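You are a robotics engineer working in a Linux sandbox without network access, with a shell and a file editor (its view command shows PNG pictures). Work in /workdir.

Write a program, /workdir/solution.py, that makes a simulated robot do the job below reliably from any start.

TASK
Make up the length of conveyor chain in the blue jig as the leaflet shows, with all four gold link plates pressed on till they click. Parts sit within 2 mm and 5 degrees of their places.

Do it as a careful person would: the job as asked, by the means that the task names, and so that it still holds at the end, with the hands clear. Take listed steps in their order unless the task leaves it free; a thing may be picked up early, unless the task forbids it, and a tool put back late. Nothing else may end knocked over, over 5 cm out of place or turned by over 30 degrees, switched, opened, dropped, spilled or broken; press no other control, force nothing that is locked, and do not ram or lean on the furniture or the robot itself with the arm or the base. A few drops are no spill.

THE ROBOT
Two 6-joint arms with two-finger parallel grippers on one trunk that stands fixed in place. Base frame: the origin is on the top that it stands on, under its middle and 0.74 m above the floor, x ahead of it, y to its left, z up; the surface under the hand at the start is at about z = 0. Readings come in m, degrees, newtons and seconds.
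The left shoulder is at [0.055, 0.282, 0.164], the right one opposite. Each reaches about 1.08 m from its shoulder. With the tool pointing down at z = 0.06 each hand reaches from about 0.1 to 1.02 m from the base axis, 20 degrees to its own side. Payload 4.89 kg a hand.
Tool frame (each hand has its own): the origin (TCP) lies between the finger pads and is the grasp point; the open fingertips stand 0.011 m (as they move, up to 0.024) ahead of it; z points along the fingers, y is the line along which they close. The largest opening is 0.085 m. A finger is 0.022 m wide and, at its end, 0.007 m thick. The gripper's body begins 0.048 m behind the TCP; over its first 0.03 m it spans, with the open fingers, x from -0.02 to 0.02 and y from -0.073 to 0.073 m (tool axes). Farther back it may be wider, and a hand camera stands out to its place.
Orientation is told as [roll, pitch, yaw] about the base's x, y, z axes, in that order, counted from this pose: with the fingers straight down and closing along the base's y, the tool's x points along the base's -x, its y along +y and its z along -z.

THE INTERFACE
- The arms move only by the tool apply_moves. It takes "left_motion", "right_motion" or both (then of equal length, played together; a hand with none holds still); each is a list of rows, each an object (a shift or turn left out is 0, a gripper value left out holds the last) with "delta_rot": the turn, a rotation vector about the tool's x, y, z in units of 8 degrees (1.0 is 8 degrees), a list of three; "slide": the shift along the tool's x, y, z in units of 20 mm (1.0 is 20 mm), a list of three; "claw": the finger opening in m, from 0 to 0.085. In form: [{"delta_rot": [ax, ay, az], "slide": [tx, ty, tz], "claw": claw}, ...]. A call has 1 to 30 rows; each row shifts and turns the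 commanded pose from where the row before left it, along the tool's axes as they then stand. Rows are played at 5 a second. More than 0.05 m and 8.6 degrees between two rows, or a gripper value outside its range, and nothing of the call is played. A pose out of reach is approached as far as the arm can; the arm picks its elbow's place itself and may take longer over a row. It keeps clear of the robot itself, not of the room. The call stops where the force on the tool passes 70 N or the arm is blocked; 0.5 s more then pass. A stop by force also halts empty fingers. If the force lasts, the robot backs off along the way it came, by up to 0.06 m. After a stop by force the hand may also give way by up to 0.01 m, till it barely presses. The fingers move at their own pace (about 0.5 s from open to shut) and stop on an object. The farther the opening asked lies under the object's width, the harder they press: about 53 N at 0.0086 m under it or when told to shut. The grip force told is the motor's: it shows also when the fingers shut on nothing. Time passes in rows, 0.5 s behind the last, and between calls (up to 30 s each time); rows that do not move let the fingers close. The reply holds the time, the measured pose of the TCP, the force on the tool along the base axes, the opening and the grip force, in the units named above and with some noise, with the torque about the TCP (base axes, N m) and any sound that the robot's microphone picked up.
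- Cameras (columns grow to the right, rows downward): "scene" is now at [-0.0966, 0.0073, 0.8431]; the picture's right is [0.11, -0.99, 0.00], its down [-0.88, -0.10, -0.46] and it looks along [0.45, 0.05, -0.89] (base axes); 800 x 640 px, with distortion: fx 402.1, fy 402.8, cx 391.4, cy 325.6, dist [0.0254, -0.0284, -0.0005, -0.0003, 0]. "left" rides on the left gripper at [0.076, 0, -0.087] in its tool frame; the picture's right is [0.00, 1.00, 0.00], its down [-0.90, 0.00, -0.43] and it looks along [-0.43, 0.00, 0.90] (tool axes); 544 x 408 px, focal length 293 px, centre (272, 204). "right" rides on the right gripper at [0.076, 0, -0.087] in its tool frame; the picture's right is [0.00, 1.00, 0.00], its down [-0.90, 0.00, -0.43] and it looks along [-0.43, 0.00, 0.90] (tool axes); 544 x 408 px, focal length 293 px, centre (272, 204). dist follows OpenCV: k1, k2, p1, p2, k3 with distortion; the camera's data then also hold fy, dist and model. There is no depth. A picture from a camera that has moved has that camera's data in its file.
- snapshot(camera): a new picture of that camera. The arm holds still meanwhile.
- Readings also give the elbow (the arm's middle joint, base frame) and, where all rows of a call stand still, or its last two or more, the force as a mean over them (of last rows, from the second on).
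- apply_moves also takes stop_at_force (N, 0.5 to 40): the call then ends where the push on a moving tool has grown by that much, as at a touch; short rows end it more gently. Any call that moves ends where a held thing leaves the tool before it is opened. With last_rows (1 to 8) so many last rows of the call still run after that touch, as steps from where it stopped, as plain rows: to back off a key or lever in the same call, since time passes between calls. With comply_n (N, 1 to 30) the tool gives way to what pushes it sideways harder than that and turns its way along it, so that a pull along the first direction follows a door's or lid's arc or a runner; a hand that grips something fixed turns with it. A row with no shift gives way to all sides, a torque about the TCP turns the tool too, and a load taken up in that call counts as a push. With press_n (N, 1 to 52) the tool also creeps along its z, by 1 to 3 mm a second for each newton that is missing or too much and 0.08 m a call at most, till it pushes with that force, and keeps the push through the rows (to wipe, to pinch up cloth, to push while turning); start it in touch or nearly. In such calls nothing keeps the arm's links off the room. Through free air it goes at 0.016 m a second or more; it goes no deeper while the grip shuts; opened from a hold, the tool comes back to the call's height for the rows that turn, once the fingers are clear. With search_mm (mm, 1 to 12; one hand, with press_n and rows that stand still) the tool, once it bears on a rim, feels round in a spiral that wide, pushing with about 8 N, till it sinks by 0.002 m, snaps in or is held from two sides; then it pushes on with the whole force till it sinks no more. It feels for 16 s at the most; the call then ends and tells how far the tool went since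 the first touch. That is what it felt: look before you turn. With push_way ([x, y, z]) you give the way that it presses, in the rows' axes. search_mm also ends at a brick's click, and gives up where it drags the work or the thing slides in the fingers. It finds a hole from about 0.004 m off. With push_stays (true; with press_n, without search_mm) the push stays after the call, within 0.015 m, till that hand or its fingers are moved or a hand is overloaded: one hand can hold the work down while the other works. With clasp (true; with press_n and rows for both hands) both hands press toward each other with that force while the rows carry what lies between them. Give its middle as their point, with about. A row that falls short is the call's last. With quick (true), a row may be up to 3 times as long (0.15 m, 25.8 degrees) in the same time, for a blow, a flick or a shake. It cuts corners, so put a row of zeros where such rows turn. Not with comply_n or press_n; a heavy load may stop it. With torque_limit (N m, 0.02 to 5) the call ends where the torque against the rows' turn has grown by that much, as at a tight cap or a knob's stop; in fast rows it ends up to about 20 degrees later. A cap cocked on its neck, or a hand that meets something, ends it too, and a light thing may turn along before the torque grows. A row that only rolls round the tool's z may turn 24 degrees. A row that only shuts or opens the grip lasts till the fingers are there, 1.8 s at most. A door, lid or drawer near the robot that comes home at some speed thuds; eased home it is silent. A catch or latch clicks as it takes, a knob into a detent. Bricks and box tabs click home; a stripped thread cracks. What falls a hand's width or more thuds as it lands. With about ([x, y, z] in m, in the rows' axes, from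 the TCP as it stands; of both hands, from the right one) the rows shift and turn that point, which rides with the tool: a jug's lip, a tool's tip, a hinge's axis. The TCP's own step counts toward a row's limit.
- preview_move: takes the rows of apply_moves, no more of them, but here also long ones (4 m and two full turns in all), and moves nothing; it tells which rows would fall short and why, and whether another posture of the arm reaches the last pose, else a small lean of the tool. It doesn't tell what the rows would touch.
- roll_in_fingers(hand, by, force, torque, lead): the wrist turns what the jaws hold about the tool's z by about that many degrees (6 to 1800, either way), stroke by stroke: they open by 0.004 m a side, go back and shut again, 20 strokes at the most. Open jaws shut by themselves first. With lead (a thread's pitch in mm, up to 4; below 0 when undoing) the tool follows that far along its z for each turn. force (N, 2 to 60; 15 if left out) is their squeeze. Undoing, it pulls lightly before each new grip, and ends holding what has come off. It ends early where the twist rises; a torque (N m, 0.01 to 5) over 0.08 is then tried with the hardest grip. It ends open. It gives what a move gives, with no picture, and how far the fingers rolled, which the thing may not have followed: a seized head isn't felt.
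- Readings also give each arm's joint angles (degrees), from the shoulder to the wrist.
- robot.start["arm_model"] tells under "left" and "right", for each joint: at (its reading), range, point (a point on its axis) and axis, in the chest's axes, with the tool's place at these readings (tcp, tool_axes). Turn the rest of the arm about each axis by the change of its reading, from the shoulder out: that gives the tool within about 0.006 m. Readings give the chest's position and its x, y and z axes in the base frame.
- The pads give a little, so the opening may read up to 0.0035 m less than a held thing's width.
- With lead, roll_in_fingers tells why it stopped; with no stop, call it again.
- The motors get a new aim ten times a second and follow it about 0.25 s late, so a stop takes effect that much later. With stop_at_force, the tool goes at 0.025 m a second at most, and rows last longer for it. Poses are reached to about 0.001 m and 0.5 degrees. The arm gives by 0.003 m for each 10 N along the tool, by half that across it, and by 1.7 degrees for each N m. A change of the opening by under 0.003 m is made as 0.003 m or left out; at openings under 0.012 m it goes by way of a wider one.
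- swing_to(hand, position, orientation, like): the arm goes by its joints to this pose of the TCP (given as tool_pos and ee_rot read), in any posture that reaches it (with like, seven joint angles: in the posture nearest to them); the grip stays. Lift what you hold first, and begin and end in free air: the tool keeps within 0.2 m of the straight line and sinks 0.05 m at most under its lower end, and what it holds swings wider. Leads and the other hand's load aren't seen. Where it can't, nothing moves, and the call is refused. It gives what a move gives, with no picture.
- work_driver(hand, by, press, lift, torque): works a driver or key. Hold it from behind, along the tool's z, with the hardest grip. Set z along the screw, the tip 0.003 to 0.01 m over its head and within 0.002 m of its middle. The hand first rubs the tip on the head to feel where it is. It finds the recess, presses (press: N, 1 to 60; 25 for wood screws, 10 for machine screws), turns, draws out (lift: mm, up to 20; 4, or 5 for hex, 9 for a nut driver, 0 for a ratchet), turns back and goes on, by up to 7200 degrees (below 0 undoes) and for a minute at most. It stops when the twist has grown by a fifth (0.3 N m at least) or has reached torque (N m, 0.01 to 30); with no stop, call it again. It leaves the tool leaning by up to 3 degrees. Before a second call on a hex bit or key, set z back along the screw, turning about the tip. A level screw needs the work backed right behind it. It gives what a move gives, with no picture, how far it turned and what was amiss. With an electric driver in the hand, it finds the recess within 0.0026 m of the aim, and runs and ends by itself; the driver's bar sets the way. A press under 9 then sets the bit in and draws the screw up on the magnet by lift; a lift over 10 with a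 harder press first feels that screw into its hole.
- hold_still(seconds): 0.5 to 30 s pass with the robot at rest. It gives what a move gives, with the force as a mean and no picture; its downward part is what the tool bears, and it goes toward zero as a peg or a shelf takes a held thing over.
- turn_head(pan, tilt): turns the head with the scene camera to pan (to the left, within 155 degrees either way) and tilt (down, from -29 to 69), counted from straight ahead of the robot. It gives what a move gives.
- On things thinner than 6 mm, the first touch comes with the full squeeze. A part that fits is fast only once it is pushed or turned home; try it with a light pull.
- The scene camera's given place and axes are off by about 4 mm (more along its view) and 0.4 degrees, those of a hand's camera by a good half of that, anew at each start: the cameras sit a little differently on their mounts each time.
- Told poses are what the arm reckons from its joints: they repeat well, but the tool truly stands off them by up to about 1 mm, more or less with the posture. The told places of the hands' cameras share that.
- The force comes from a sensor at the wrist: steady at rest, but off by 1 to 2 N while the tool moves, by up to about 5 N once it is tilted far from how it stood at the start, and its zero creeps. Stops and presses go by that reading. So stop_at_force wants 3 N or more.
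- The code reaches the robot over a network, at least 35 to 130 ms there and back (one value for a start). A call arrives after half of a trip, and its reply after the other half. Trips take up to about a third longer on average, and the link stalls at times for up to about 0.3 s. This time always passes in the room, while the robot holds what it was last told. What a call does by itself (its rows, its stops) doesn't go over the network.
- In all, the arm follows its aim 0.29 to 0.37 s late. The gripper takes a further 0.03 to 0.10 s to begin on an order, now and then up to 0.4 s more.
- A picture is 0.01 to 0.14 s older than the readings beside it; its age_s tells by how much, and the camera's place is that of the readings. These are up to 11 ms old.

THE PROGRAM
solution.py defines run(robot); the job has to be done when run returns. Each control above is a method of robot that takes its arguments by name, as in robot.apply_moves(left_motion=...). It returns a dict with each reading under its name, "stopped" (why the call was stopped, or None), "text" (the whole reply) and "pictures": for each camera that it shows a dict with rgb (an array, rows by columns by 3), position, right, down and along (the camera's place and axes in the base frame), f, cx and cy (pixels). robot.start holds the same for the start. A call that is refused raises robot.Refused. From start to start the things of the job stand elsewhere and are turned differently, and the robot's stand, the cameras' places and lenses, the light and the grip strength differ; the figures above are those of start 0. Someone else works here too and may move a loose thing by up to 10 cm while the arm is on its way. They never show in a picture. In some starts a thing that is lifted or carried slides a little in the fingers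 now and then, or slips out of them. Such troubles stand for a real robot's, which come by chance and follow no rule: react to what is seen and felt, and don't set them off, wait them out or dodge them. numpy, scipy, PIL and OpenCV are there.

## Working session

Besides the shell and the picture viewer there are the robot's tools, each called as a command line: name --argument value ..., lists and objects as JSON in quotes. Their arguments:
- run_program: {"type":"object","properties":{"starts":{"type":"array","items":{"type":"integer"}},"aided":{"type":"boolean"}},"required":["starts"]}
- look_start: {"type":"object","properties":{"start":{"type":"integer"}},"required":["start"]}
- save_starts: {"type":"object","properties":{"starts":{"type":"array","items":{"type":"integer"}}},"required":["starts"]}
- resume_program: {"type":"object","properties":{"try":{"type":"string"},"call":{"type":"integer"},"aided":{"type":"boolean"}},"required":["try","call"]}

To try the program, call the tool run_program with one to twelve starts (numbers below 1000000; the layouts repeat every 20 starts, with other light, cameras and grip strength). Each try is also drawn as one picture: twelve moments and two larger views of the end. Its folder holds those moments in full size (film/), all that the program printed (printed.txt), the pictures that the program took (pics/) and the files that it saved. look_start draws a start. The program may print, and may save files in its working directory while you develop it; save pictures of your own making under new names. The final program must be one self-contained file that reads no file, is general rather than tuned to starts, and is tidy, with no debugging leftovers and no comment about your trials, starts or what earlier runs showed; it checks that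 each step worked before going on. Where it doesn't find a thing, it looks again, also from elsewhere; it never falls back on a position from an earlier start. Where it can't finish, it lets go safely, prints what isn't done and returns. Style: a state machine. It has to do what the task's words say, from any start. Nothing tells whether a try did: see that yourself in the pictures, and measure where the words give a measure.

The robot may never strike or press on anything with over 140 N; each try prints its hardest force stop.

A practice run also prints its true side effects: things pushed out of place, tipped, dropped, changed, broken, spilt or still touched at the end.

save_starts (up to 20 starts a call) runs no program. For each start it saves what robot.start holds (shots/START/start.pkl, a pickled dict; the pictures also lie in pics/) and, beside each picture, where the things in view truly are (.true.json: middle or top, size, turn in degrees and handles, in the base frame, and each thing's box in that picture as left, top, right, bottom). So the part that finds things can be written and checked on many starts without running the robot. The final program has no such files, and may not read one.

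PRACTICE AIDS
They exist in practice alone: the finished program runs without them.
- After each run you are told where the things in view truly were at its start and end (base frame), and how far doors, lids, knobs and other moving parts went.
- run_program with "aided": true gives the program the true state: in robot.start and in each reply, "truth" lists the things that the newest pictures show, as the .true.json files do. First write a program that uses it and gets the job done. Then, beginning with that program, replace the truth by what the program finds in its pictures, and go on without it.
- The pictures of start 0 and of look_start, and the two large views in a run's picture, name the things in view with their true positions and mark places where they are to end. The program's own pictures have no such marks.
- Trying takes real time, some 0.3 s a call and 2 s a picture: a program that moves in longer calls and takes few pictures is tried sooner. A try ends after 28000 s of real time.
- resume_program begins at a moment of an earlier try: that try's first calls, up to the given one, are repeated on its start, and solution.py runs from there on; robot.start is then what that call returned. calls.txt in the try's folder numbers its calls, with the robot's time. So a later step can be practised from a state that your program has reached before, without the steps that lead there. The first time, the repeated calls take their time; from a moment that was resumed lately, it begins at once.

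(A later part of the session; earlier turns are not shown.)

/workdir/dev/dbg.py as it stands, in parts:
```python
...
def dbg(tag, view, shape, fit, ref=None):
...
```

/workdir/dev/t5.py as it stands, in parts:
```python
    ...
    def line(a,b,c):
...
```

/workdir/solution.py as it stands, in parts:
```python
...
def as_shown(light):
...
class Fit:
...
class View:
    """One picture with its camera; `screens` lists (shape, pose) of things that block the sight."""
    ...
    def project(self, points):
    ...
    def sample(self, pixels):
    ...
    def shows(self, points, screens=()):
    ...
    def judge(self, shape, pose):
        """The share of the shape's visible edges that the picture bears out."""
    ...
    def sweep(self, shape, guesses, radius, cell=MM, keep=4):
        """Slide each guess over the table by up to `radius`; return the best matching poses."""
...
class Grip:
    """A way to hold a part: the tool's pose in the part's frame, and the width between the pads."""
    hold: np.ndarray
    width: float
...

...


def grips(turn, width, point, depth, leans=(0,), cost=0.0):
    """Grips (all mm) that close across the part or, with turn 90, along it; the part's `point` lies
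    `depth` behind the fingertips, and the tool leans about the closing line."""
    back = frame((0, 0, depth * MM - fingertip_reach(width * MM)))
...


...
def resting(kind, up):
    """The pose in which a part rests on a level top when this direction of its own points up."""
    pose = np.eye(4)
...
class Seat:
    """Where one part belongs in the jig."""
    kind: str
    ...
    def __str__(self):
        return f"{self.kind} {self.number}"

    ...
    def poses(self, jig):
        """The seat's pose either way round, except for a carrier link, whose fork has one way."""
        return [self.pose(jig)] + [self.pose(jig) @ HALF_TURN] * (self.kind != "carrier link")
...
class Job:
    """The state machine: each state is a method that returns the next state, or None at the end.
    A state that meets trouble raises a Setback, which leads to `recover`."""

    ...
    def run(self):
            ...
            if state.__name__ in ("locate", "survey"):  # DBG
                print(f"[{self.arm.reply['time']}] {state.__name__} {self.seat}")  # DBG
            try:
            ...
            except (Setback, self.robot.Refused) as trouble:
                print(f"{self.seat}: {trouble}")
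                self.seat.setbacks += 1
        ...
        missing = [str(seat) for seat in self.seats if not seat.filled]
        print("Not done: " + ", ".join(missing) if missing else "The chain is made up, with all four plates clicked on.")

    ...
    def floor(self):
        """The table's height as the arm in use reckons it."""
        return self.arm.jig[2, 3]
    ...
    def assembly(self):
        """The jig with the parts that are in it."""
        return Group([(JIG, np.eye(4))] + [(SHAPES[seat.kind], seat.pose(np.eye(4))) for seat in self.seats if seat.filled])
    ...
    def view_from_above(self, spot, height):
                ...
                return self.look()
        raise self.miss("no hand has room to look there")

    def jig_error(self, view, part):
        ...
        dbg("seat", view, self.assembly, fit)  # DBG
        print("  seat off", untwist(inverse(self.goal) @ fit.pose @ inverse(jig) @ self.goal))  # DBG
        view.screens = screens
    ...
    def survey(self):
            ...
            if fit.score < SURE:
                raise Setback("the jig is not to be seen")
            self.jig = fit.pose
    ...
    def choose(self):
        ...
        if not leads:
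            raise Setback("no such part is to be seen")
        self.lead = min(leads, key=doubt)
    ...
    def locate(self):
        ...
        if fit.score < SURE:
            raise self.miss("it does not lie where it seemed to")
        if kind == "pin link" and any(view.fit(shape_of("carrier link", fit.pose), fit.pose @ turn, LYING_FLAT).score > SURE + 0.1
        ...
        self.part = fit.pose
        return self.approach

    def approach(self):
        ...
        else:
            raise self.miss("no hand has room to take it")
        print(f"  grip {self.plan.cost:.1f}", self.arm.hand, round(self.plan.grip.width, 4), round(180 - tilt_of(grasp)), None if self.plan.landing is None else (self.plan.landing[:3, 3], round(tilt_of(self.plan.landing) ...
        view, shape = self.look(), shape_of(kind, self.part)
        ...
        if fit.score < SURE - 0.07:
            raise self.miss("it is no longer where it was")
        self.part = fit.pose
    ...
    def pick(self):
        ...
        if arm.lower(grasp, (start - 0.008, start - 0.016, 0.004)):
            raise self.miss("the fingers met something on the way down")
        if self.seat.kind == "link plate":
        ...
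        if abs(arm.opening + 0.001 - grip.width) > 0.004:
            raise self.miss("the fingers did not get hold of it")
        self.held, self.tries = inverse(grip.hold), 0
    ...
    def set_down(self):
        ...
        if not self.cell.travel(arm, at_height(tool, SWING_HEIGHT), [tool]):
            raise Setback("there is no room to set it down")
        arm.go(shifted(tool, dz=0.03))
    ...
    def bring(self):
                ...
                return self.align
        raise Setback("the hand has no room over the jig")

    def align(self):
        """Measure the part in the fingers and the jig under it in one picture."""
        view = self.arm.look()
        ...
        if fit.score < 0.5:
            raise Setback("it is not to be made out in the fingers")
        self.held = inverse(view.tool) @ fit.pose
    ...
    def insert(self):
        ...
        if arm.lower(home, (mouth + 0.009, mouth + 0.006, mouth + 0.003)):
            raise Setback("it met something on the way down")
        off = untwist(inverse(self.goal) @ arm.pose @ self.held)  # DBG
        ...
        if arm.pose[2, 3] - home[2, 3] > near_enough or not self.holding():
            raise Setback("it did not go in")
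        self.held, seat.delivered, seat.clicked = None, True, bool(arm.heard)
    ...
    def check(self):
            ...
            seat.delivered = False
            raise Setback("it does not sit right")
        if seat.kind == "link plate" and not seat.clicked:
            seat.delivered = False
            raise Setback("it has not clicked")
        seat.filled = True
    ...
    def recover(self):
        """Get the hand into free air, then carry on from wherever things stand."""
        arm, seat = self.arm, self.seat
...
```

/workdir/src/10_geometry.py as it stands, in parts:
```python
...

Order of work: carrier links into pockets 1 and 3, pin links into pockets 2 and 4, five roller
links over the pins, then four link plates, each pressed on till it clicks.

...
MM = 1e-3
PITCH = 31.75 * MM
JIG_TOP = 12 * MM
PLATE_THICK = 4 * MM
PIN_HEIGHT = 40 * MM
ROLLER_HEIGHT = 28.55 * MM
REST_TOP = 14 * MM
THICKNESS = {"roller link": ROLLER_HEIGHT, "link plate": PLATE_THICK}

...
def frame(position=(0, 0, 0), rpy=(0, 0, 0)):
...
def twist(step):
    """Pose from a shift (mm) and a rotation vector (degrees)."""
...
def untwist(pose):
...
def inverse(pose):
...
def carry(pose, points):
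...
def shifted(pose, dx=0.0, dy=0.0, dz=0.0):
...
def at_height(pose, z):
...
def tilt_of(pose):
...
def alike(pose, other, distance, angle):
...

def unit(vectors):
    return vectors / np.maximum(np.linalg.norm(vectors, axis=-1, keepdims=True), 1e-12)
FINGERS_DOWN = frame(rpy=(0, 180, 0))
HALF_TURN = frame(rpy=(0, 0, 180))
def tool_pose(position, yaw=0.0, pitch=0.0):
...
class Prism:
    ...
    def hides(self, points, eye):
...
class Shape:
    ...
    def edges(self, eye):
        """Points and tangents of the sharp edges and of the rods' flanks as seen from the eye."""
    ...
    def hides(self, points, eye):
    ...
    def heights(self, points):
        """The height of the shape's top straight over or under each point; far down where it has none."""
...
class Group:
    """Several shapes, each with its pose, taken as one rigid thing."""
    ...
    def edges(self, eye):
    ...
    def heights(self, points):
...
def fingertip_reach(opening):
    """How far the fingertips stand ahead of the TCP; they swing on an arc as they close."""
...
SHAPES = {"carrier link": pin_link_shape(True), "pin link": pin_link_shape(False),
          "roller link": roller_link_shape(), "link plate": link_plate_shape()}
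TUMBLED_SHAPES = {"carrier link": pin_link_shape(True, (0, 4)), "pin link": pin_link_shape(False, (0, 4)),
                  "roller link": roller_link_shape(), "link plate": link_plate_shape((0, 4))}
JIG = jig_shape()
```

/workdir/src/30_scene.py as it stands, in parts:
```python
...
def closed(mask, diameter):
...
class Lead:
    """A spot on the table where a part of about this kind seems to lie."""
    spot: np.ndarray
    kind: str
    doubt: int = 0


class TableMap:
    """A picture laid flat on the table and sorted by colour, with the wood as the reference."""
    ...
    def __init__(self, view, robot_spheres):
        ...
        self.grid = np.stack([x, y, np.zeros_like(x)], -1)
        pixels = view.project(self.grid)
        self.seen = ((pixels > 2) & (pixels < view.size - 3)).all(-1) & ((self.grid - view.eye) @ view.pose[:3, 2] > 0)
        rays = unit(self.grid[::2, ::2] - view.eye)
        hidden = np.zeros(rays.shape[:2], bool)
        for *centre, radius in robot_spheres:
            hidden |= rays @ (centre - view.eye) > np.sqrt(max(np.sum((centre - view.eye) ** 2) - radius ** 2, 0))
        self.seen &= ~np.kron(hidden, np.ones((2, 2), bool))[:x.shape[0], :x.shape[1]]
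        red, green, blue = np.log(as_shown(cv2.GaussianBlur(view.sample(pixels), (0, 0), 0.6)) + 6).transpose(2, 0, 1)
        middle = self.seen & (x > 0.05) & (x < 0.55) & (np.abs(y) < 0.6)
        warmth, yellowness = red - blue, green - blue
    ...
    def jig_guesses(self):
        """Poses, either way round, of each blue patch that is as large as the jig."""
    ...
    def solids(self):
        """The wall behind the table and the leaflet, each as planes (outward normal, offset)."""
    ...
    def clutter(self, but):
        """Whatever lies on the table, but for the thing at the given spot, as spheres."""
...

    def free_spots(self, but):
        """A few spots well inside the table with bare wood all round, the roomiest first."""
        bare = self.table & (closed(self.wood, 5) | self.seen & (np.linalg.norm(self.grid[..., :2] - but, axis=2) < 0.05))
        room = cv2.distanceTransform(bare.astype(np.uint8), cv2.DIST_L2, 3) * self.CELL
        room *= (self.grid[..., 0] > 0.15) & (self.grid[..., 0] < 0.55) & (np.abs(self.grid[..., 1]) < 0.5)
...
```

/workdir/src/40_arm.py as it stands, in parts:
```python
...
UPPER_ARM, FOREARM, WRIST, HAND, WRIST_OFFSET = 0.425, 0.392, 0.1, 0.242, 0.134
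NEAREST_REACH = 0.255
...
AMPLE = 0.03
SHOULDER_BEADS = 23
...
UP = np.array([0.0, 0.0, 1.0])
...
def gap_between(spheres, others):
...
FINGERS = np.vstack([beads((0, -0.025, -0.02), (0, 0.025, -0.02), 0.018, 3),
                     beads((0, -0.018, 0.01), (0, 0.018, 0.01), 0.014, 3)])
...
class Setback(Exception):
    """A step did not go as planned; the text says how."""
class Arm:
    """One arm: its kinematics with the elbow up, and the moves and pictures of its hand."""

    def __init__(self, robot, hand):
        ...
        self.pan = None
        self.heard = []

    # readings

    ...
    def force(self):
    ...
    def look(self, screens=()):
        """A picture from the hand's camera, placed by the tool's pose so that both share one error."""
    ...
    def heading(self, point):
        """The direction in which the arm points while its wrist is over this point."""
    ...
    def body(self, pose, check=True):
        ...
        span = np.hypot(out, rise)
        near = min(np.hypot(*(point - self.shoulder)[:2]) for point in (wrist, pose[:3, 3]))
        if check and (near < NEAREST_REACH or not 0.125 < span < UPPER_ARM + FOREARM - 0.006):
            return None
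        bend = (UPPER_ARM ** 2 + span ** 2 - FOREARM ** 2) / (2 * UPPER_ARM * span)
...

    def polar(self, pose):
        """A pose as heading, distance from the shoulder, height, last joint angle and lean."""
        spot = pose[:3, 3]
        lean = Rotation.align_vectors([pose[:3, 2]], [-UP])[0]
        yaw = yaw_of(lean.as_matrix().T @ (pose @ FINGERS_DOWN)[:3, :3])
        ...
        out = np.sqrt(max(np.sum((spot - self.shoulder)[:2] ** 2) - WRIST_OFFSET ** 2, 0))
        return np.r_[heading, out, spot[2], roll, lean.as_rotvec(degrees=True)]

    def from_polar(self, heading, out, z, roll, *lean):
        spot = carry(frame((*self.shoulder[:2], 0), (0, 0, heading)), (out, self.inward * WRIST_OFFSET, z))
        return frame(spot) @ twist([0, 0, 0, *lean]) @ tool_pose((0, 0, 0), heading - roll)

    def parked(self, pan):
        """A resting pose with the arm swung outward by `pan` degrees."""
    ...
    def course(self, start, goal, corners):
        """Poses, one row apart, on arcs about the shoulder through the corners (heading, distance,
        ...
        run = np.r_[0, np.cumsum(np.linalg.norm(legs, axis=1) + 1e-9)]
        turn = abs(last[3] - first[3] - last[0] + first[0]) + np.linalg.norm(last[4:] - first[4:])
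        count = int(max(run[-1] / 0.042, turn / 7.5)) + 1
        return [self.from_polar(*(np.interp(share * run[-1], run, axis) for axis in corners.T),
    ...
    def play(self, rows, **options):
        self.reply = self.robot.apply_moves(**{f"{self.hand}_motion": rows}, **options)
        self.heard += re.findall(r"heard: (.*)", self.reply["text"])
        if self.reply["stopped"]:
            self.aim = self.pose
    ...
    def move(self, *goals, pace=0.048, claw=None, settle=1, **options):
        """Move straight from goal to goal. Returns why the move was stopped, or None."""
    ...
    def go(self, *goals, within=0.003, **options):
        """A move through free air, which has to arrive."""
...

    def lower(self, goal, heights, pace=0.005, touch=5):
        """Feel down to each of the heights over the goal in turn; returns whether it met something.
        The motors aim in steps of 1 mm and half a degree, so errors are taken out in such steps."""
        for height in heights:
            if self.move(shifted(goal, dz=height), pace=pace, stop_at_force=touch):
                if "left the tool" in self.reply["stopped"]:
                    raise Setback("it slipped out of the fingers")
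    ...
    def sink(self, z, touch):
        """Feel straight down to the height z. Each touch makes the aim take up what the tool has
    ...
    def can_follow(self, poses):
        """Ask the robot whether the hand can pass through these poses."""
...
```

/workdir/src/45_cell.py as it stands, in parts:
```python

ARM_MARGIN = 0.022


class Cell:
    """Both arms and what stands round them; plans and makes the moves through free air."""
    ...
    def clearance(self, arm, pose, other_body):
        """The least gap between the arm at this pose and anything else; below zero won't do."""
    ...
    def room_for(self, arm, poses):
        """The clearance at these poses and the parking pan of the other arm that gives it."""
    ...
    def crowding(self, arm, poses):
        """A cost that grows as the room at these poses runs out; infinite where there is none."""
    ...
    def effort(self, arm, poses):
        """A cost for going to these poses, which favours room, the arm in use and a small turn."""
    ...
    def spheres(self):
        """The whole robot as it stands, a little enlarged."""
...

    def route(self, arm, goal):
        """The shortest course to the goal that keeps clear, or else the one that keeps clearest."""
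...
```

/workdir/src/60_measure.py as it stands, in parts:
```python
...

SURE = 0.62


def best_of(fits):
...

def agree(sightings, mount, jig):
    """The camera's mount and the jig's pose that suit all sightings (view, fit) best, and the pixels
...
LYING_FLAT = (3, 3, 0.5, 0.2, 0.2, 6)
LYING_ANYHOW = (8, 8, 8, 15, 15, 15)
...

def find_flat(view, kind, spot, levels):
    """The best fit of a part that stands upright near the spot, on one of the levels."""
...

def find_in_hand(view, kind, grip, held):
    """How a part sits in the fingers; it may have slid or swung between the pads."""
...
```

```bash
cd /workdir; python - <<'E'
import re
def sub(f,a,b,n=1):
    s=open(f).read(); assert s.count(a)>=1,(f,a); open(f,'w').write(s.replace(a,b) if n==0 else s.replace(a,b,n))
g='src/10_geometry.py'
sub(g,'''def unit(vectors):''','''def near(point, other, distance):
    return np.linalg.norm(np.subtract(point, other)) < distance


def unit(vectors):''')
s='src/30_scene.py'
sub(s,'''    """A spot on the table where a part of about this kind seems to lie."""
    spot: np.ndarray
    kind: str
    doubt: int = 0
''','''    """A spot on the table near which a part of about this kind seems to lie."""
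    spot: np.ndarray
    kind: str
    doubt: float = 0.0
    radius: float = 0.035
''')
sub(s,'''        pixels = view.project(self.grid)
        self.seen = ((pixels > 2) & (pixels < view.size - 3)).all(-1) & ((self.grid - view.eye) @ view.pose[:3, 2] > 0)
        rays = unit(self.grid[::2, ::2] - view.eye)
        hidden = np.zeros(rays.shape[:2], bool)
        for *centre, radius in robot_spheres:
            hidden |= rays @ (centre - view.eye) > np.sqrt(max(np.sum((centre - view.eye) ** 2) - radius ** 2, 0))
        self.seen &= ~np.kron(hidden, np.ones((2, 2), bool))[:x.shape[0], :x.shape[1]]
        red, green, blue = np.log(as_shown(cv2.GaussianBlur(view.sample(pixels), (0, 0), 0.6)) + 6).transpose(2, 0, 1)
''','''        coarse = self.grid[::2, ::2]
        rays = unit(coarse - view.eye)
        seen = view.shows(coarse.reshape(-1, 3)).reshape(rays.shape[:2]) & (rays @ view.pose[:3, 2] > 0)
        for *centre, radius in robot_spheres:
            if not near(centre, view.eye, radius + 0.03):
                seen &= rays @ (centre - view.eye) < np.sqrt(np.sum((centre - view.eye) ** 2) - radius ** 2)
        self.seen = np.kron(seen, np.ones((2, 2), bool))[:x.shape[0], :x.shape[1]]
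        light = cv2.GaussianBlur(view.sample(view.project(self.grid)), (0, 0), 0.6)
        red, green, blue = np.log(as_shown(light) + 6).transpose(2, 0, 1)
''')
sub(s,'''    def free_spots(self, but):
        """A few spots well inside the table with bare wood all round, the roomiest first."""
        bare = self.table & (closed(self.wood, 5) | self.seen & (np.linalg.norm(self.grid[..., :2] - but, axis=2) < 0.05))
''','''    def free_spots(self):
        """A few spots well inside the table with bare wood all round, the roomiest first."""
        bare = self.table & closed(self.wood, 5)
''')
a='src/40_arm.py'
sub(a,'''        near = min(np.hypot(*(point - self.shoulder)[:2]) for point in (wrist, pose[:3, 3]))
        if check and (near < NEAREST_REACH or not 0.125 < span < UPPER_ARM + FOREARM - 0.006):
''','''        if check and (near(wrist[:2], self.shoulder[:2], NEAREST_REACH) or not 0.125 < span < UPPER_ARM + FOREARM - 0.006):
''')
sub(a,'''        """A pose as heading, distance from the shoulder, height, last joint angle and lean."""
        spot = pose[:3, 3]
''','''        """A pose as the wrist's heading and distance, the tool's height, last joint angle and lean."""
        spot = carry(pose, (0, 0, -HAND))
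''')
sub(a,'''        return np.r_[heading, out, spot[2], roll, lean.as_rotvec(degrees=True)]''','''        return np.r_[heading, out, pose[2, 3], roll, lean.as_rotvec(degrees=True)]''')
sub(a,'''        spot = carry(frame((*self.shoulder[:2], 0), (0, 0, heading)), (out, self.inward * WRIST_OFFSET, z))
        return frame(spot) @ twist([0, 0, 0, *lean]) @ tool_pose((0, 0, 0), heading - roll)
''','''        spot = carry(frame((*self.shoulder[:2], 0), (0, 0, heading)), (out, self.inward * WRIST_OFFSET, 0))
        return at_height(frame(spot) @ twist([0, 0, 0, *lean]) @ tool_pose((0, 0, -HAND), heading - roll), z)
''')
sub(a,'''    def polar(self, pose):''','''    def lowest(self, pose):
        """How low the arm comes at this pose, not counting its shoulder."""
        body = self.body(pose, check=False)[SHOULDER_BEADS:]
        return (body[:, 2] - body[:, 3]).min()

    def polar(self, pose):''')
sub(a,'''        turn = abs(last[3] - first[3] - last[0] + first[0]) + np.linalg.norm(last[4:] - first[4:])
''','''        turn = abs(last[3] - first[3] - last[0] + first[0]) + 1.3 * np.linalg.norm(last[4:] - first[4:])
''')
sub(a,'''        self.heard = []

''','''        self.clicks = 0

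''')
sub(a,'''        self.heard += re.findall(r"heard: (.*)", self.reply["text"])
''','''        self.clicks += len(re.findall(r"heard: .*(?:snap|click)", self.reply["text"]))
''')
sub(a,'''    def lower(self, goal, heights, pace=0.005, touch=5):
        """Feel down to each of the heights over the goal in turn; returns whether it met something.
        The motors aim in steps of 1 mm and half a degree, so errors are taken out in such steps."""
        for height in heights:
            if self.move(shifted(goal, dz=height), pace=pace, stop_at_force=touch):
''','''    def lower(self, goal, heights, pace=0.005, touch=5, way=UP):
        """Feel down to each of the heights over the goal in turn; returns whether it met something.
        The motors aim in steps of 1 mm and half a degree, so errors are taken out in such steps."""
        for height in heights:
            if self.move(shifted(goal, *height * way), pace=pace, stop_at_force=touch):
''')
c='src/45_cell.py'
sub(c,'ARM_MARGIN = 0.022\n','ARM_MARGIN = 0.010\nABOVE_PARTS = 0.06\n')
s=open(c).read()
i=s.index('    def route(self'); 
s=s[:i]+'''    def routes(self, arm, goal):
        """Courses to the goal: those that keep clear, shortest first, then the one that comes nearest to it."""
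        other = self.other(arm)
        other_body = other.body(other.aim, check=False)
        (heading0, out0, z0), (heading1, out1, z1) = arm.polar(arm.aim)[:3], arm.polar(goal)[:3]
        levels = sorted({max(z, min(z0, z1)) for z in (0, 0.2, 0.33)} | {max(z0, z1)})
        plans = [[]] + [[(heading0, out0, max(z, z0)), (heading1, out1, max(z, z1))] for z in levels]
        for z in levels:
            for out in (0.28, 0.36, 0.46):
                plans.append([((heading0 + heading1) / 2, out, z)])
                plans.append([(heading0, out, max(z, z0)), (heading1, out, max(z, z1))])
            plans += [[(heading0, out1, z)], [(heading1, out0, z)]]
            plans += [[tuple(arm.polar(tool_pose((0.3, y, z)))[:3])] for y in (-0.15, 0.0, 0.15)]
        ends = min(max(self.clearance(arm, arm.aim, other_body), 0), self.clearance(arm, goal, other_body))
        low = min(arm.lowest(arm.aim), arm.lowest(goal), ABOVE_PARTS) - 0.004
        wanted, best = min(AMPLE, 0.8 * ends), (-0.01, None)
        for poses in sorted((arm.course(arm.aim, goal, plan) for plan in plans), key=len):
            if min(map(arm.lowest, poses)) > low:
                gap = min(self.clearance(arm, pose, other_body) for pose in poses)
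                if gap >= wanted:
                    yield poses
                elif gap > best[0]:
                    best = gap, poses
        if best[1] is not None:
            yield best[1]

    def follow(self, arm, goal, then=(), **options):
        """Take the first of the routes that the robot agrees to; False where there is none."""
        for poses in islice(self.routes(arm, goal), 4):
            if arm.can_follow([*poses[::-len(poses) // 20][::-1], *then]):
                arm.pan = None
                arm.go(*poses, **options)
                return True
        return False

    def park(self, arm, pan=PARKING[0]):
        if arm.pan != pan:
            if not self.follow(arm, arm.parked(pan), within=0.008):
                arm.pan = None
                arm.go(shifted(arm.aim, dz=0.04), within=0.008)
                raise Setback(f"there is no free way for the {arm.hand} arm")
            arm.pan = pan

    def park_both(self):
        for arm in sorted(self.arms, key=lambda arm: arm.pan is not None):
            self.park(arm)

    def travel(self, arm, goal, then=(), **options):
        """Bring the hand to the goal, with the other arm parked so as to leave room for `then` too.
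        Returns False, with this arm unmoved, where there is no room."""
        gap, pan = self.room_for(arm, [goal, *then])
        if gap < 0:
            return False
        self.park(self.other(arm), pan)
        return self.follow(arm, goal, then, **options)
'''
open(c,'w').write(s)
E
cat > src/50_grips.py <<'E'

# ---------------------------------------------------------------------------------- grips and seats

HOVER = 0.085
CARRY = 0.064


@dataclass(eq=False)
class Grip:
    """A way to hold a part: the tool's pose in the part's frame, and the width between the pads."""
    hold: np.ndarray
    width: float
    cost: float

    def finger_points(self, part, play):
        """Points that fill the room which the fingers need to close on the part from `play` wider."""
        ends = [(x, y, 0) for x in np.linspace(-0.011, 0.011, 6) for y in np.linspace(0.001, 0.007 + play / 2, 4)]
        flanks = [(x, y, -back) for x in (-0.011, 0, 0.011) for y in (0.002, 0.008, 0.013 + play / 2)
                  for back in (0.008, 0.016, 0.024, 0.032)]
        finger = np.array(ends + flanks) + (0, self.width / 2, fingertip_reach(self.width))
        return carry(part @ self.hold, np.vstack([finger, finger * (1, -1, 1)]))

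    def repeats(self, part, grasp):
        """Whether the fingertips would come to much the same places as at that pose of the tool."""
        own, tip = part @ self.hold, (0, 0, fingertip_reach(self.width))
        return near(carry(own, tip), carry(grasp, tip), 0.009) and abs(own[:3, 1] @ grasp[:3, 1]) > 0.94


def grips(turn, width, point, depth, leans=(0,), cost=0.0):
    """Grips (all mm) that close across the part or, with turn 90, along it; the part's `point` lies
    `depth` behind the fingertips, and the tool leans about the closing line."""
    back = frame((0, 0, depth * MM - fingertip_reach(width * MM)))
    return [Grip(frame(np.multiply(point, MM), (0, lean, turn)) @ tool_pose((0, 0, 0), flip) @ back, width * MM,
                 cost + abs(lean) / 30) for lean in leans for flip in (0, 180)]


LEANS = (-20, 20, -35, 35)
BY_THE_PINS = grips(90, 41.3, (0, 0, 30), 10) + grips(90, 41.3, (0, 0, 30), 10, LEANS, 2)
PLACING_GRIPS = {"carrier link": BY_THE_PINS, "pin link": BY_THE_PINS,
                 "roller link": grips(0, 23, (0, 0, 26), 23.5) + grips(0, 23, (0, 0, 26), 8, (0, *LEANS), 2),
                 "link plate": grips(0, 23, (0, 0, 2), 1.7)}
PRESSING_HOLD = frame((0, 0, PLATE_THICK + fingertip_reach(0.012))) @ FINGERS_DOWN

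ALL_ROUND, FROM_THE_PINS, FROM_ABOVE = range(-180, 180, 8), range(-112, 113, 8), range(-64, 65, 8)
TURNING_PIN_LINKS = [*grips(90, 41.3, (0, 0, 20), 5, FROM_THE_PINS), *grips(90, 41.3, (0, 0, 20), -1, FROM_THE_PINS),
                     *grips(90, 56.75, (0, 0, 2), 4, ALL_ROUND, 0.5),
                     *(grip for x in (-15.875, 15.875) for grip in grips(0, 9.5, (x, 0, 26), 6, FROM_THE_PINS))]
TURNING_GRIPS = {
    "carrier link": TURNING_PIN_LINKS, "pin link": TURNING_PIN_LINKS,
    "roller link": [*(grip for z in (2.25, 26.3) for grip in grips(90, 56.75, (0, 0, z), 4, ALL_ROUND)),
                    *(grip for x in (-15.875, 0, 15.875) for grip in grips(0, 25, (x, 0, 26), 6, FROM_ABOVE))],
    "link plate": [*grips(90, 56.75, (0, 0, 2), 1.7), *grips(90, 56.75, (0, 0, 2), 4, range(-88, 89, 8)),
                   *(grip for x in (-15.875, 0, 15.875) for grip in grips(0, 25, (x, 0, 2), 1.7, FROM_ABOVE))]}


def resting(kind, up):
    """The pose in which a part rests on a level top when this direction of its own points up."""
    pose = np.eye(4)
    pose[:3, :3] = Rotation.align_vectors([UP], [up])[0].as_matrix()
    points = carry(pose, TUMBLED_SHAPES[kind].sharp[:, :3])
    return shifted(pose, *-(points.min(0) + points.max(0))[:2] / 2, -points[:, 2].min())


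ON_ITS_SIDE = (0, 0.977, -0.215)
TUMBLES = {"carrier link": [ON_ITS_SIDE, (0.974, -0.073, -0.215), (-0.974, -0.073, -0.215), (0, -0.55, -0.835), (0, 0, -1)],
           "pin link": [ON_ITS_SIDE, (0, 0, -1)], "roller link": [(0, 1, 0)], "link plate": []}


@dataclass(eq=False)
class Seat:
    """Where one part belongs in the jig."""
    kind: str
    number: int
    pitches: int
    z: float
    filled: bool = False
    clicked: bool = False
    presses: int = 0
    setbacks: int = 0

    def __str__(self):
        return f"{self.kind} {self.number}"

    def pose(self, jig):
        return jig @ frame((self.pitches * PITCH, 0, self.z))

    def poses(self, jig):
        """The seat's pose either way round, except for a carrier link, whose fork has one way."""
        return [self.pose(jig)] + [self.pose(jig) @ HALF_TURN] * (self.kind != "carrier link")

    def holds(self, part, jig):
        """Whether a part at this pose is in the seat; a link plate may still wait to be pressed on."""
        limits = (1.8, 1.8, 6, 10, 10, 4) if self.kind == "link plate" else (1.8, 1.8, 1.8, 4, 4, 4)
        return any((np.abs(untwist(inverse(pose) @ part)) < limits).all() for pose in self.poses(jig))


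def seats_in_order():
    layers = (("carrier link", (-3, 1), JIG_TOP), ("pin link", (-1, 3), JIG_TOP),
              ("roller link", (-4, -2, 0, 2, 4), JIG_TOP + PLATE_THICK),
              ("link plate", (-3, -1, 1, 3), JIG_TOP + PLATE_THICK + ROLLER_HEIGHT))
    return [Seat(kind, number, pitches, z) for kind, places, z in layers for number, pitches in enumerate(places, 1)]
E
python - <<'E'
f='/workdir/src/60_measure.py'
s=open(f).read()
i=s.index('def find_flat'); j=s.index('def find_in_hand')
s=s[:i]+'''def weighed(view, kind, fit, floor):
    """The fit, marked down as far as the part would be out of sight, and void where it would be
    sunk in the table or would be a carrier link without its fork."""
    shape, eye = shape_of(kind, fit.pose), carry(inverse(fit.pose), view.eye)
    exposed = fit.count / max(np.sum(~shape.hides(shape.edges(eye)[0], eye)), 1)
    sunk = carry(fit.pose, TUMBLED_SHAPES[kind].sharp[:, :3])[:, 2].min() < floor - 0.004
    forkless = kind == "carrier link" and view.judge(shape_of("pin link", fit.pose), fit.pose).score > fit.score + 0.17
    return Fit(fit.pose, 0.0 if sunk or forkless else fit.score * min(exposed / 0.7, 1.0), fit.count)


def find_flat(view, kind, lead, floor):
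    """The best fit of a part that stands upright on the table, or of a link plate on its rest."""
    turns = range(0, 360 if kind == "carrier link" else 180, 6)
    levels = (REST_TOP, 0) if kind == "link plate" else (0,)
    guesses = [frame((*lead.spot, floor + level), (0, 0, turn)) for level in levels for turn in turns]
    return best_of(weighed(view, kind, view.fit(SHAPES[kind], guess, LYING_FLAT), floor)
                   for guess in view.sweep(SHAPES[kind], guesses, lead.radius, keep=6))


def tumbled_guesses(view, kind, lead, floor, level):
    """Likely poses of a part that lies in any attitude, with its lowest point near the level."""
    rolls = range(0, {"carrier link": 331, "pin link": 181}.get(kind, 91), 30)
    ups = [frame(rpy=(roll, pitch, 0))[2, :3] for roll in rolls for pitch in (0, -24, 24)] + TUMBLES[kind]
    guesses = [frame((*lead.spot, floor + level), (0, 0, turn)) @ rest
               for rest in [resting(kind, up) for up in ups] for turn in range(0, 360, 12)]
    rough = (face_up(kind, guess) for guess in view.sweep(TUMBLED_SHAPES[kind], guesses, lead.radius, 2 * MM, keep=24))
    fits = (view.fit(shape_of(kind, guess), guess, LYING_ANYHOW, reaches=(7, 5, 4, 3, 2, 1.5)) for guess in rough)
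    best = []
    for fit in sorted((weighed(view, kind, fit, floor) for fit in fits), key=lambda fit: -fit.score):
        if fit.score > 0.35 and not any(alike(fit.pose, other, 0.002, 4) for other in best):
            best.append(fit.pose)
    return best[:6]


def borne_out(views, kind, guess, floor):
    """Fit one pose to all views; the view that likes it least gives the score."""
    pose = face_up(kind, views[0].fit(shape_of(kind, guess), guess, LYING_ANYHOW, also=views[1:]).pose)
    fits = (view.fit(shape_of(kind, pose), pose, (0.3, 0.3, 0.1, 0.1, 0.1, 0.1), reaches=(2, 1.5)) for view in views)
    worst = min((weighed(view, kind, fit, floor) for view, fit in zip(views, fits)), key=lambda fit: fit.score)
    return Fit(pose, worst.score, worst.count)


def find_anyhow(views, kind, lead, floor, levels, hunches):
    """The best fit of a part that lies near the lead in any way at all."""
    best = best_of(borne_out(views, kind, guess, floor) for guess in hunches)
    for level, view in product(levels, views):
        if best.score > CLEAR + 0.05:
            break
        guesses = tumbled_guesses(view, kind, lead, floor, level)
        best = best_of([best, *(borne_out(views, kind, guess, floor) for guess in guesses)])
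    return best


'''+s[j:]
s=s.replace('SURE = 0.62\n','CLEAR, SURE, FAIR = 0.72, 0.62, 0.52\n')
s=s.replace('''def agree(''','''def find_jig(table):
    return best_of(table.view.fit(JIG, guess, (10, 10, 0.5, 0.2, 0.2, 3)) for guess in table.jig_guesses())


def agree(''')
open(f,'w').write(s)
E
cat > src/65_plans.py <<'E'

# ---------------------------------------------------------------------------------- planning a pick

SWING_HEIGHT = 0.14
PLACING_PLAY, TURNING_PLAY = 0.008, 0.014


@dataclass(eq=False)
class Plan:
    """Which arm takes a part by which grip; `landing` is where it is set down, if not in the jig."""
    cost: float
    arm: Arm
    grip: Grip
    landing: np.ndarray = None

    @property
    def opening(self):
        """The opening that lets the fingers pass the part."""
        return self.grip.width + (PLACING_PLAY if self.landing is None else TURNING_PLAY)


def way_up(grasp):
    """The steepest way that keeps a part midway between the fingers, per unit of height."""
    way = UP - grasp[2, 1] * grasp[:3, 1]
    return way / max(way[2], 0.3)


def over(arm, grasp):
    """The pose from which a part is looked at for the last time and the fingers go down."""
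    rise = max(0.06 if tilt_of(grasp) < 160 else 0.035, HOVER - grasp[2, 3], ABOVE_PARTS - arm.lowest(grasp))
    return shifted(grasp, *rise * way_up(grasp))


def headroom(arm, pose, clutter):
    """The gap that the arm, but for its fingers, keeps from the table and from what lies on it."""
    body = arm.body(pose, check=False)[SHOULDER_BEADS:-len(FINGERS)]
    return min((body[:, 2] - body[:, 3]).min(), gap_between(body, clutter))


def landing_for(cell, arm, start, hold, rest, spots, clutter):
    """The nearest pose on one of the free spots in which a held part can be set down, or None."""
    landings = [frame((*spot, arm.jig[2, 3]), (0, 0, turn)) @ rest for spot in spots for turn in range(0, 360, 45)]
    landings.sort(key=lambda pose: np.linalg.norm(untwist(inverse(start) @ pose @ hold) * (1, 1, 1, 3, 3, 3)))
    for landing in landings:
        tool = landing @ hold
        if headroom(arm, tool, clutter) > 0.004 and cell.crowding(arm, [tool, at_height(tool, SWING_HEIGHT)]) < 0.2:
            return landing
    return None


class Planner:
    """The ways to take one part as it lies, leaving out the grasps that have failed before."""

    def __init__(self, cell, table, assembly, jig, seat, part, fumbles):
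        self.cell, self.table, self.assembly, self.jig = cell, table, assembly, jig
        self.seat, self.part, self.fumbles = seat, part, fumbles
        self.clutter = table.clutter(part[:2, 3])

    def usable(self, grip, play):
        """Whether the fingers get past the table, the jig and what is in it."""
        if any(grip.repeats(self.part, grasp) for grasp in self.fumbles):
            return False
        points = carry(inverse(self.jig), grip.finger_points(self.part, play))
        return (points[:, 2] - np.maximum(self.assembly.heights(points), 0)).min() > -0.0015

    def placing(self):
        """Ways to take an upright part straight to its seat."""
        plans = []
        for grip, arm in product(PLACING_GRIPS[self.seat.kind], self.cell.arms):
            grasp = self.part @ grip.hold
            if tilt_of(self.part) < 35 and self.usable(grip, PLACING_PLAY):
                cost = grip.cost + self.cell.effort(arm, [over(arm, grasp), grasp, shifted(grasp, dz=CARRY)])
                cost += min(self.cell.crowding(arm, [pose @ grip.hold]) for pose in self.seat.poses(arm.jig))
                plans.append(Plan(cost + 3 * (headroom(arm, grasp, self.clutter) < 0.002), arm, grip))
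        return sorted((plan for plan in plans if plan.cost < np.inf), key=lambda plan: plan.cost)

    def turning(self):
        """Ways to stand a tumbled part up: leaning one way to take it and the other way to set it down.
        Where one swing won't do, it is laid on its side first, or just brought out into the open."""
        kind, part, spots = self.seat.kind, self.part, self.table.free_spots()
        rests = [(0, resting(kind, UP))] + [(0, resting(kind, -UP))] * (kind in THICKNESS)
        rests += [(20 if part[2, :3] @ up > 0.8 else 10, resting(kind, up)) for up in TUMBLES[kind][:1]]
        rests += [(20, resting(kind, part[2, :3]))]
        swings = []
        for grip, (rank, rest) in product(TURNING_GRIPS[kind], rests):
            lean = 180 - min(tilt_of(part @ grip.hold), tilt_of(rest @ grip.hold))
            drop = max(-grip.finger_points(rest, TURNING_PLAY)[:, 2].min(), 0)
            if lean < 68 and drop < (0.012 if kind == "link plate" else 0.002) and self.usable(grip, TURNING_PLAY):
                pinch = max(self.jig[2, 3] + 0.002 - grip.finger_points(part, TURNING_PLAY)[:, 2].min(), 0)
                swings.append((rank + lean / 20 + 0.5 * (grip.width > 0.05) + 200 * (drop + pinch), grip, rest))
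        swings.sort(key=lambda swing: swing[0])
        for (least, most), (cost, grip, rest), arm in product(((0, 2), (2, np.inf)), swings, self.cell.arms):
            grasp = part @ grip.hold
            if headroom(arm, grasp, self.clutter) > 0.004 and least <= self.cell.crowding(arm, [over(arm, grasp), grasp]) < most:
                landing = landing_for(self.cell, arm, grasp, grip.hold, rest, spots, self.clutter)
                if landing is not None:
                    yield Plan(cost, arm, grip, landing)

    def plans(self):
        return chain(self.placing(), islice(self.turning(), 16))
E
cat > src/70_job.py <<'E'

# ---------------------------------------------------------------------------------- the job

SETBACKS_PER_PART = 14
TRIES_PER_GRIP = 3
PRESSES_PER_PLATE = 3
PRESS_LIMIT = 54
WIDE_OPEN = 0.085
WIDE_SEARCH = 0.08
SCAN_SPOTS = ((0.25, -0.35), (0.5, -0.3), (0.3, 0.0), (0.5, 0.3), (0.25, 0.35))
MATERIAL = {"carrier link": "steel", "pin link": "steel", "roller link": "black", "link plate": "gold"}


class Job:
    """The state machine: each state is a method that returns the next state, or None at the end.
    A state that meets trouble raises a Setback, which leads to `recover`."""

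    def __init__(self, robot):
        self.robot = robot
        self.cell = Cell(robot)
        self.seats = seats_in_order()
        self.seat = self.seats[0]
        self.arm = self.cell.arms[0]
        self.jig = self.table = None
        self.scanned = False
        self.leads, self.misses, self.eyes, self.fumbles = [], [], [], []
        self.lead = self.sight = self.part = self.plan = self.held = self.goal = self.let_go_at = None
        self.tries = 0

    def run(self):
        state = self.rise
        while state:
            if state.__name__ in ("locate", "survey"):  # DBG
                print(f"[{self.arm.reply['time']}] {state.__name__} {self.seat}")  # DBG
            try:
                state = state()
            except (Setback, self.robot.Refused) as trouble:
                print(f"{self.seat}: {trouble}")
                self.seat.setbacks += 1
                beyond = self.seat.setbacks - SETBACKS_PER_PART
                state = self.recover if beyond < 3 else self.let_go if beyond == 3 else None
        missing = [f"{seat} is not in place" for seat in self.seats if not seat.filled]
        missing += [f"{seat} was not heard to click" for seat in self.seats if seat.presses and not seat.clicked]
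        print("Not done: " + ", ".join(missing) if missing else "The chain is made up, with all four plates clicked on.")

    # helpers

    @property
    def floor(self):
        """The table's height as the arm in use reckons it."""
        return self.arm.jig[2, 3]

    @property
    def spent(self):
        return self.seat.setbacks >= SETBACKS_PER_PART

    @property
    def assembly(self):
        """The jig with the parts that are in it."""
        return Group([(JIG, np.eye(4))] + [(SHAPES[seat.kind], seat.pose(np.eye(4))) for seat in self.seats if seat.filled])

    def holding(self):
        return self.held is not None and self.arm.squeeze > 10 and self.arm.opening > 0.004

    def miss(self, why):
        self.misses.append(self.lead.spot)
        return Setback(why)

    def hover(self, spot, height, arms):
        """Bring one of these hands over the spot, by preference to a side that it has not looked from."""
        options = []
        for arm, turn, lean in product(arms, range(-135, 136, 45), (0, -15, 15, -30, 30)):
            pose = tool_pose((*spot, 0.015), arm.heading(spot) + turn, lean) @ frame((-0.025, 0, 0.015 - height))
            stale = sum(near((pose @ arm.mount)[:3, 3], eye, 0.09) for eye in self.eyes)
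            options.append((abs(lean) / 30 + 2 * stale + self.cell.effort(arm, [pose]), arm, pose))
        for _, self.arm, pose in sorted(options, key=lambda option: option[0])[:12]:
            if self.cell.travel(self.arm, pose, claw=WIDE_OPEN):
                return True
        return False

    def look_at_lead(self, arms):
        if not self.hover(self.lead.spot, 0.11, arms):
            raise self.miss("no hand has room to look there")
        view = self.arm.look([(self.assembly, self.arm.jig)])
        self.eyes.append(view.eye)
        return view

    def go_over_seat(self, hold):
        """Bring the hand over the seat, whichever way round has room, for this pose of it on the part."""
        arm, seat = self.arm, self.seat
        for self.goal in sorted(seat.poses(arm.jig), key=lambda pose: self.cell.effort(arm, [pose @ hold])):
            if self.cell.travel(arm, shifted(self.goal @ hold, dz=CARRY - seat.z), [self.goal @ hold]):
                return
        raise Setback("the hand has no room over the jig")

    def jig_in(self, view, part):
        """The jig's pose as this view shows it round the seat, with the part in front of it."""
        jig, around = self.arm.jig, frame(self.seat.pose(self.arm.jig)[:3, 3])
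        view.screens.append((SHAPES[self.seat.kind], part))
        fit = view.fit(self.assembly, jig, (1.5, 1.5, 0.7, 0.3, 0.3, 0.3), around, (3, 2, 1.5, 1.5))
        dbg("seat", view, self.assembly, fit)  # DBG
        print("  seat off", untwist(inverse(self.goal) @ fit.pose @ inverse(jig) @ self.goal))  # DBG
        view.screens.pop()
        return fit.pose if fit.score > FAIR else jig

    def clear_off(self):
        self.arm.go(at_height(self.arm.aim, max(self.arm.aim[2, 3], HOVER + 0.012)), pace=0.02)

    # getting ready

    def rise(self):
        for self.arm in self.cell.arms:
            self.arm.go(at_height(self.arm.aim, max(self.arm.aim[2, 3], 0.34)), within=0.008)
        return self.survey

    def survey(self):
        """See with the scene camera where things lie; a part that was let go is looked for first."""
        self.robot.turn_head(pan=0, tilt=66)
        self.cell.park_both()
        self.table = TableMap(View(self.robot.snapshot(camera="scene")["pictures"]["scene"]), self.cell.spheres())
        self.cell.solids, self.scanned = self.table.solids(), False
        if self.jig is None:
            fit = find_jig(self.table)
            if fit.score < SURE:
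                return self.scan
            self.jig = fit.pose
        known, self.leads = self.leads, self.table.leads(self.jig)
        if self.let_go_at is not None:
            for lead in self.leads:
                if near(lead.spot, self.let_go_at, 0.12) and not any(near(lead.spot, old.spot, 0.015) for old in known):
                    lead.kind, lead.doubt = self.seat.kind, -2
            self.leads.append(Lead(self.let_go_at, self.seat.kind, -1.5, WIDE_SEARCH))
        print([(l.kind[:3], *np.round(l.spot * 1000).astype(int).tolist(), l.doubt) for l in self.leads])  # DBG
        return self.calibrate

    def scan(self):
        """Look over the table with the hand cameras, for what the scene camera has not shown."""
        self.scanned = True
        tables = [TableMap(self.arm.look(), self.cell.spheres())
                  for spot in SCAN_SPOTS if self.hover(np.array(spot), 0.33, self.cell.arms)]
        if self.jig is None:
            fit = best_of(find_jig(table) for table in tables)
            if fit.score < FAIR:
                raise Setback("the jig is not to be seen")
            self.jig = fit.pose
            return self.survey
        self.leads += [lead for table in tables for lead in table.leads(self.jig)]
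        self.leads += [Lead(carry(self.jig, (x, 0.014, 0))[:2], self.seat.kind, 1, WIDE_SEARCH) for x in (-0.13, 0, 0.13)]
        print([(l.kind[:3], *np.round(l.spot * 1000).astype(int).tolist(), l.doubt) for l in self.leads])  # DBG
        return self.choose

    def calibrate(self):
        for self.arm in self.cell.arms[::-1]:
            if self.arm.jig is None:
                calibrate(self.cell, self.arm, self.jig)
        return self.choose

    # finding a part and taking it

    def choose(self):
        self.seat = next((seat for seat in self.seats if not seat.filled), self.seats[-1])
        if self.seat.filled:
            return self.finish
        kind, home = self.seat.kind, self.seat.pose(self.jig)[:2, 3]

        def doubt(lead):
            missed = sum(near(spot, lead.spot, 0.03) for spot in self.misses)
            return lead.doubt + (lead.kind != kind) + missed + np.linalg.norm(lead.spot - home)

        leads = [lead for lead in self.leads if MATERIAL[lead.kind] == MATERIAL[kind]]
        self.lead = min(leads, key=doubt, default=None)
        if not self.scanned and (self.lead is None or doubt(self.lead) > 2):
            return self.scan
        if self.lead is None:
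            raise Setback("no such part is to be seen")
        return self.locate

    def locate(self):
        self.sight = self.look_at_lead(self.cell.arms)
        fit = find_flat(self.sight, self.seat.kind, self.lead, self.floor)
        dbg("locate", self.sight, SHAPES[self.seat.kind], fit)  # DBG
        self.part = fit.pose
        return self.approach if fit.score > CLEAR else self.search

    def search(self):
        """Look from a second side, for a part that may have tumbled or come to rest on something."""
        arm, kind, lead = self.arm, self.seat.kind, self.lead
        views = [self.sight, self.look_at_lead([arm])]
        seats = [seat for seat in self.seats if seat.kind == kind and not seat.filled]
        hunches = [self.part] + [seat.pose(arm.jig) for seat in seats if near(seat.pose(arm.jig)[:2, 3], lead.spot, lead.radius)]
        by_the_jig = (np.abs(carry(inverse(arm.jig), (*lead.spot, 0))[:2]) < np.add((0.16, 0.03), lead.radius)).all()
        fit = find_anyhow(views, kind, lead, self.floor, (0, 0.016, 0.032, 0.046)[:4 if by_the_jig else 2], hunches)
        for view in views:  # DBG
            dbg("search", view, shape_of(kind, fit.pose), fit)  # DBG
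        if fit.score < FAIR:
            raise self.miss("it does not lie where it seemed to")
        self.part = fit.pose
        for seat in seats:
            if seat.holds(self.part, arm.jig):
                self.seat = seat
                return self.return_to_plate if kind == "link plate" else self.tick_off
        return self.approach

    def approach(self):
        kind = self.seat.kind
        planner = Planner(self.cell, self.table, self.assembly, self.arm.jig, self.seat, self.part, self.fumbles)
        for self.plan in planner.plans():
            self.arm, grasp = self.plan.arm, self.part @ self.plan.grip.hold
            if self.cell.travel(self.arm, over(self.arm, grasp), [grasp], claw=WIDE_OPEN):
                break
        else:
            self.fumbles = []
            raise self.miss("no hand has room to take it")
        self.fumbles.append(grasp)
        print(f"  grip {self.plan.cost:.1f}", self.arm.hand, round(self.plan.grip.width, 4), round(180 - tilt_of(grasp)), None if self.plan.landing is None else (self.plan.landing[:3, 3], round(tilt_of(self.plan.landing)), round(180 - tilt_of(self.plan.landing @ self.plan.grip.hold))))  # DBG
        view, shape = self.arm.look([(self.assembly, self.arm.jig)]), shape_of(kind, self.part)
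        slack = LYING_FLAT if tilt_of(self.part) < 1.5 else (3, 3, 0.5, 0.7, 0.7, 3)
        fit = best_of(view.fit(shape, guess, slack) for guess in [self.part, *view.sweep(shape, [self.part], 0.006, keep=2)])
        dbg("approach", view, shape, fit, self.part)  # DBG
        if fit.score < FAIR:
            raise self.miss("it is no longer where it was")
        self.part = fit.pose
        return self.pick

    def pick(self):
        arm, grip, kind = self.arm, self.plan.grip, self.seat.kind
        grasp = self.part @ grip.hold
        start, way = arm.aim[2, 3] - grasp[2, 3], way_up(grasp)
        arm.grip(self.plan.opening)
        if arm.lower(grasp, (start - 0.008, start - 0.016, 0.004), way=way):
            raise self.miss("the fingers met something on the way down")
        if kind == "link plate":
            arm.lower(grasp, [-0.0025], pace=0.001, touch=4, way=way)
        else:
            arm.lower(grasp, [0], pace=0.002, way=way)
        arm.grip(0)
        print("  gripped", arm.opening, arm.squeeze, untwist(inverse(grasp) @ arm.pose))  # DBG
        if abs(arm.opening + 0.001 - grip.width) > 0.004:
            raise self.miss("the fingers did not get hold of it")
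        self.held, self.let_go_at, self.tries = inverse(grip.hold), None, 0
        self.leads = [lead for lead in self.leads if lead is not self.lead and not near(lead.spot, self.part[:2, 3], 0.02)
                      and lead.radius < WIDE_SEARCH]
        self.eyes, self.fumbles = [], []
        lowest = carry(self.part, TUMBLED_SHAPES[kind].sharp[:, :3])[:, 2].min()
        lift = max(CARRY - lowest, 0.02, 0 if self.plan.landing is None else SWING_HEIGHT - grasp[2, 3])
        arm.go(shifted(arm.aim, dz=lift), pace=0.02)
        return self.bring if self.plan.landing is None else self.set_down

    def set_down(self):
        arm, landing = self.arm, self.plan.landing
        tool = landing @ inverse(self.held)
        if not self.cell.travel(arm, at_height(tool, SWING_HEIGHT), [tool]):
            raise Setback("there is no room to set it down")
        arm.go(shifted(tool, dz=0.045))
        if not arm.lower(tool, [0.012]):
            arm.lower(tool, [-0.012], pace=0.002, touch=4)
        print("  landed", untwist(inverse(tool) @ arm.pose), arm.force)  # DBG
        self.held, self.let_go_at = None, landing[:2, 3]
        arm.grip(self.plan.opening)
        arm.go(at_height(arm.aim, 0.12), pace=0.02)
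        self.lead = Lead(landing[:2, 3], self.seat.kind)
        self.seat.setbacks += 1
        return self.finish if self.spent else self.locate

    # putting it in its seat

    def bring(self):
        self.go_over_seat(inverse(self.held))
        return self.align

    def align(self):
        """Measure the part in the fingers and the jig under it in one picture."""
        view = self.arm.look()
        fit = find_in_hand(view, self.seat.kind, self.plan.grip, self.held)
        dbg("held", view, SHAPES[self.seat.kind], fit, view.tool @ self.held)  # DBG
        if fit.score < FAIR:
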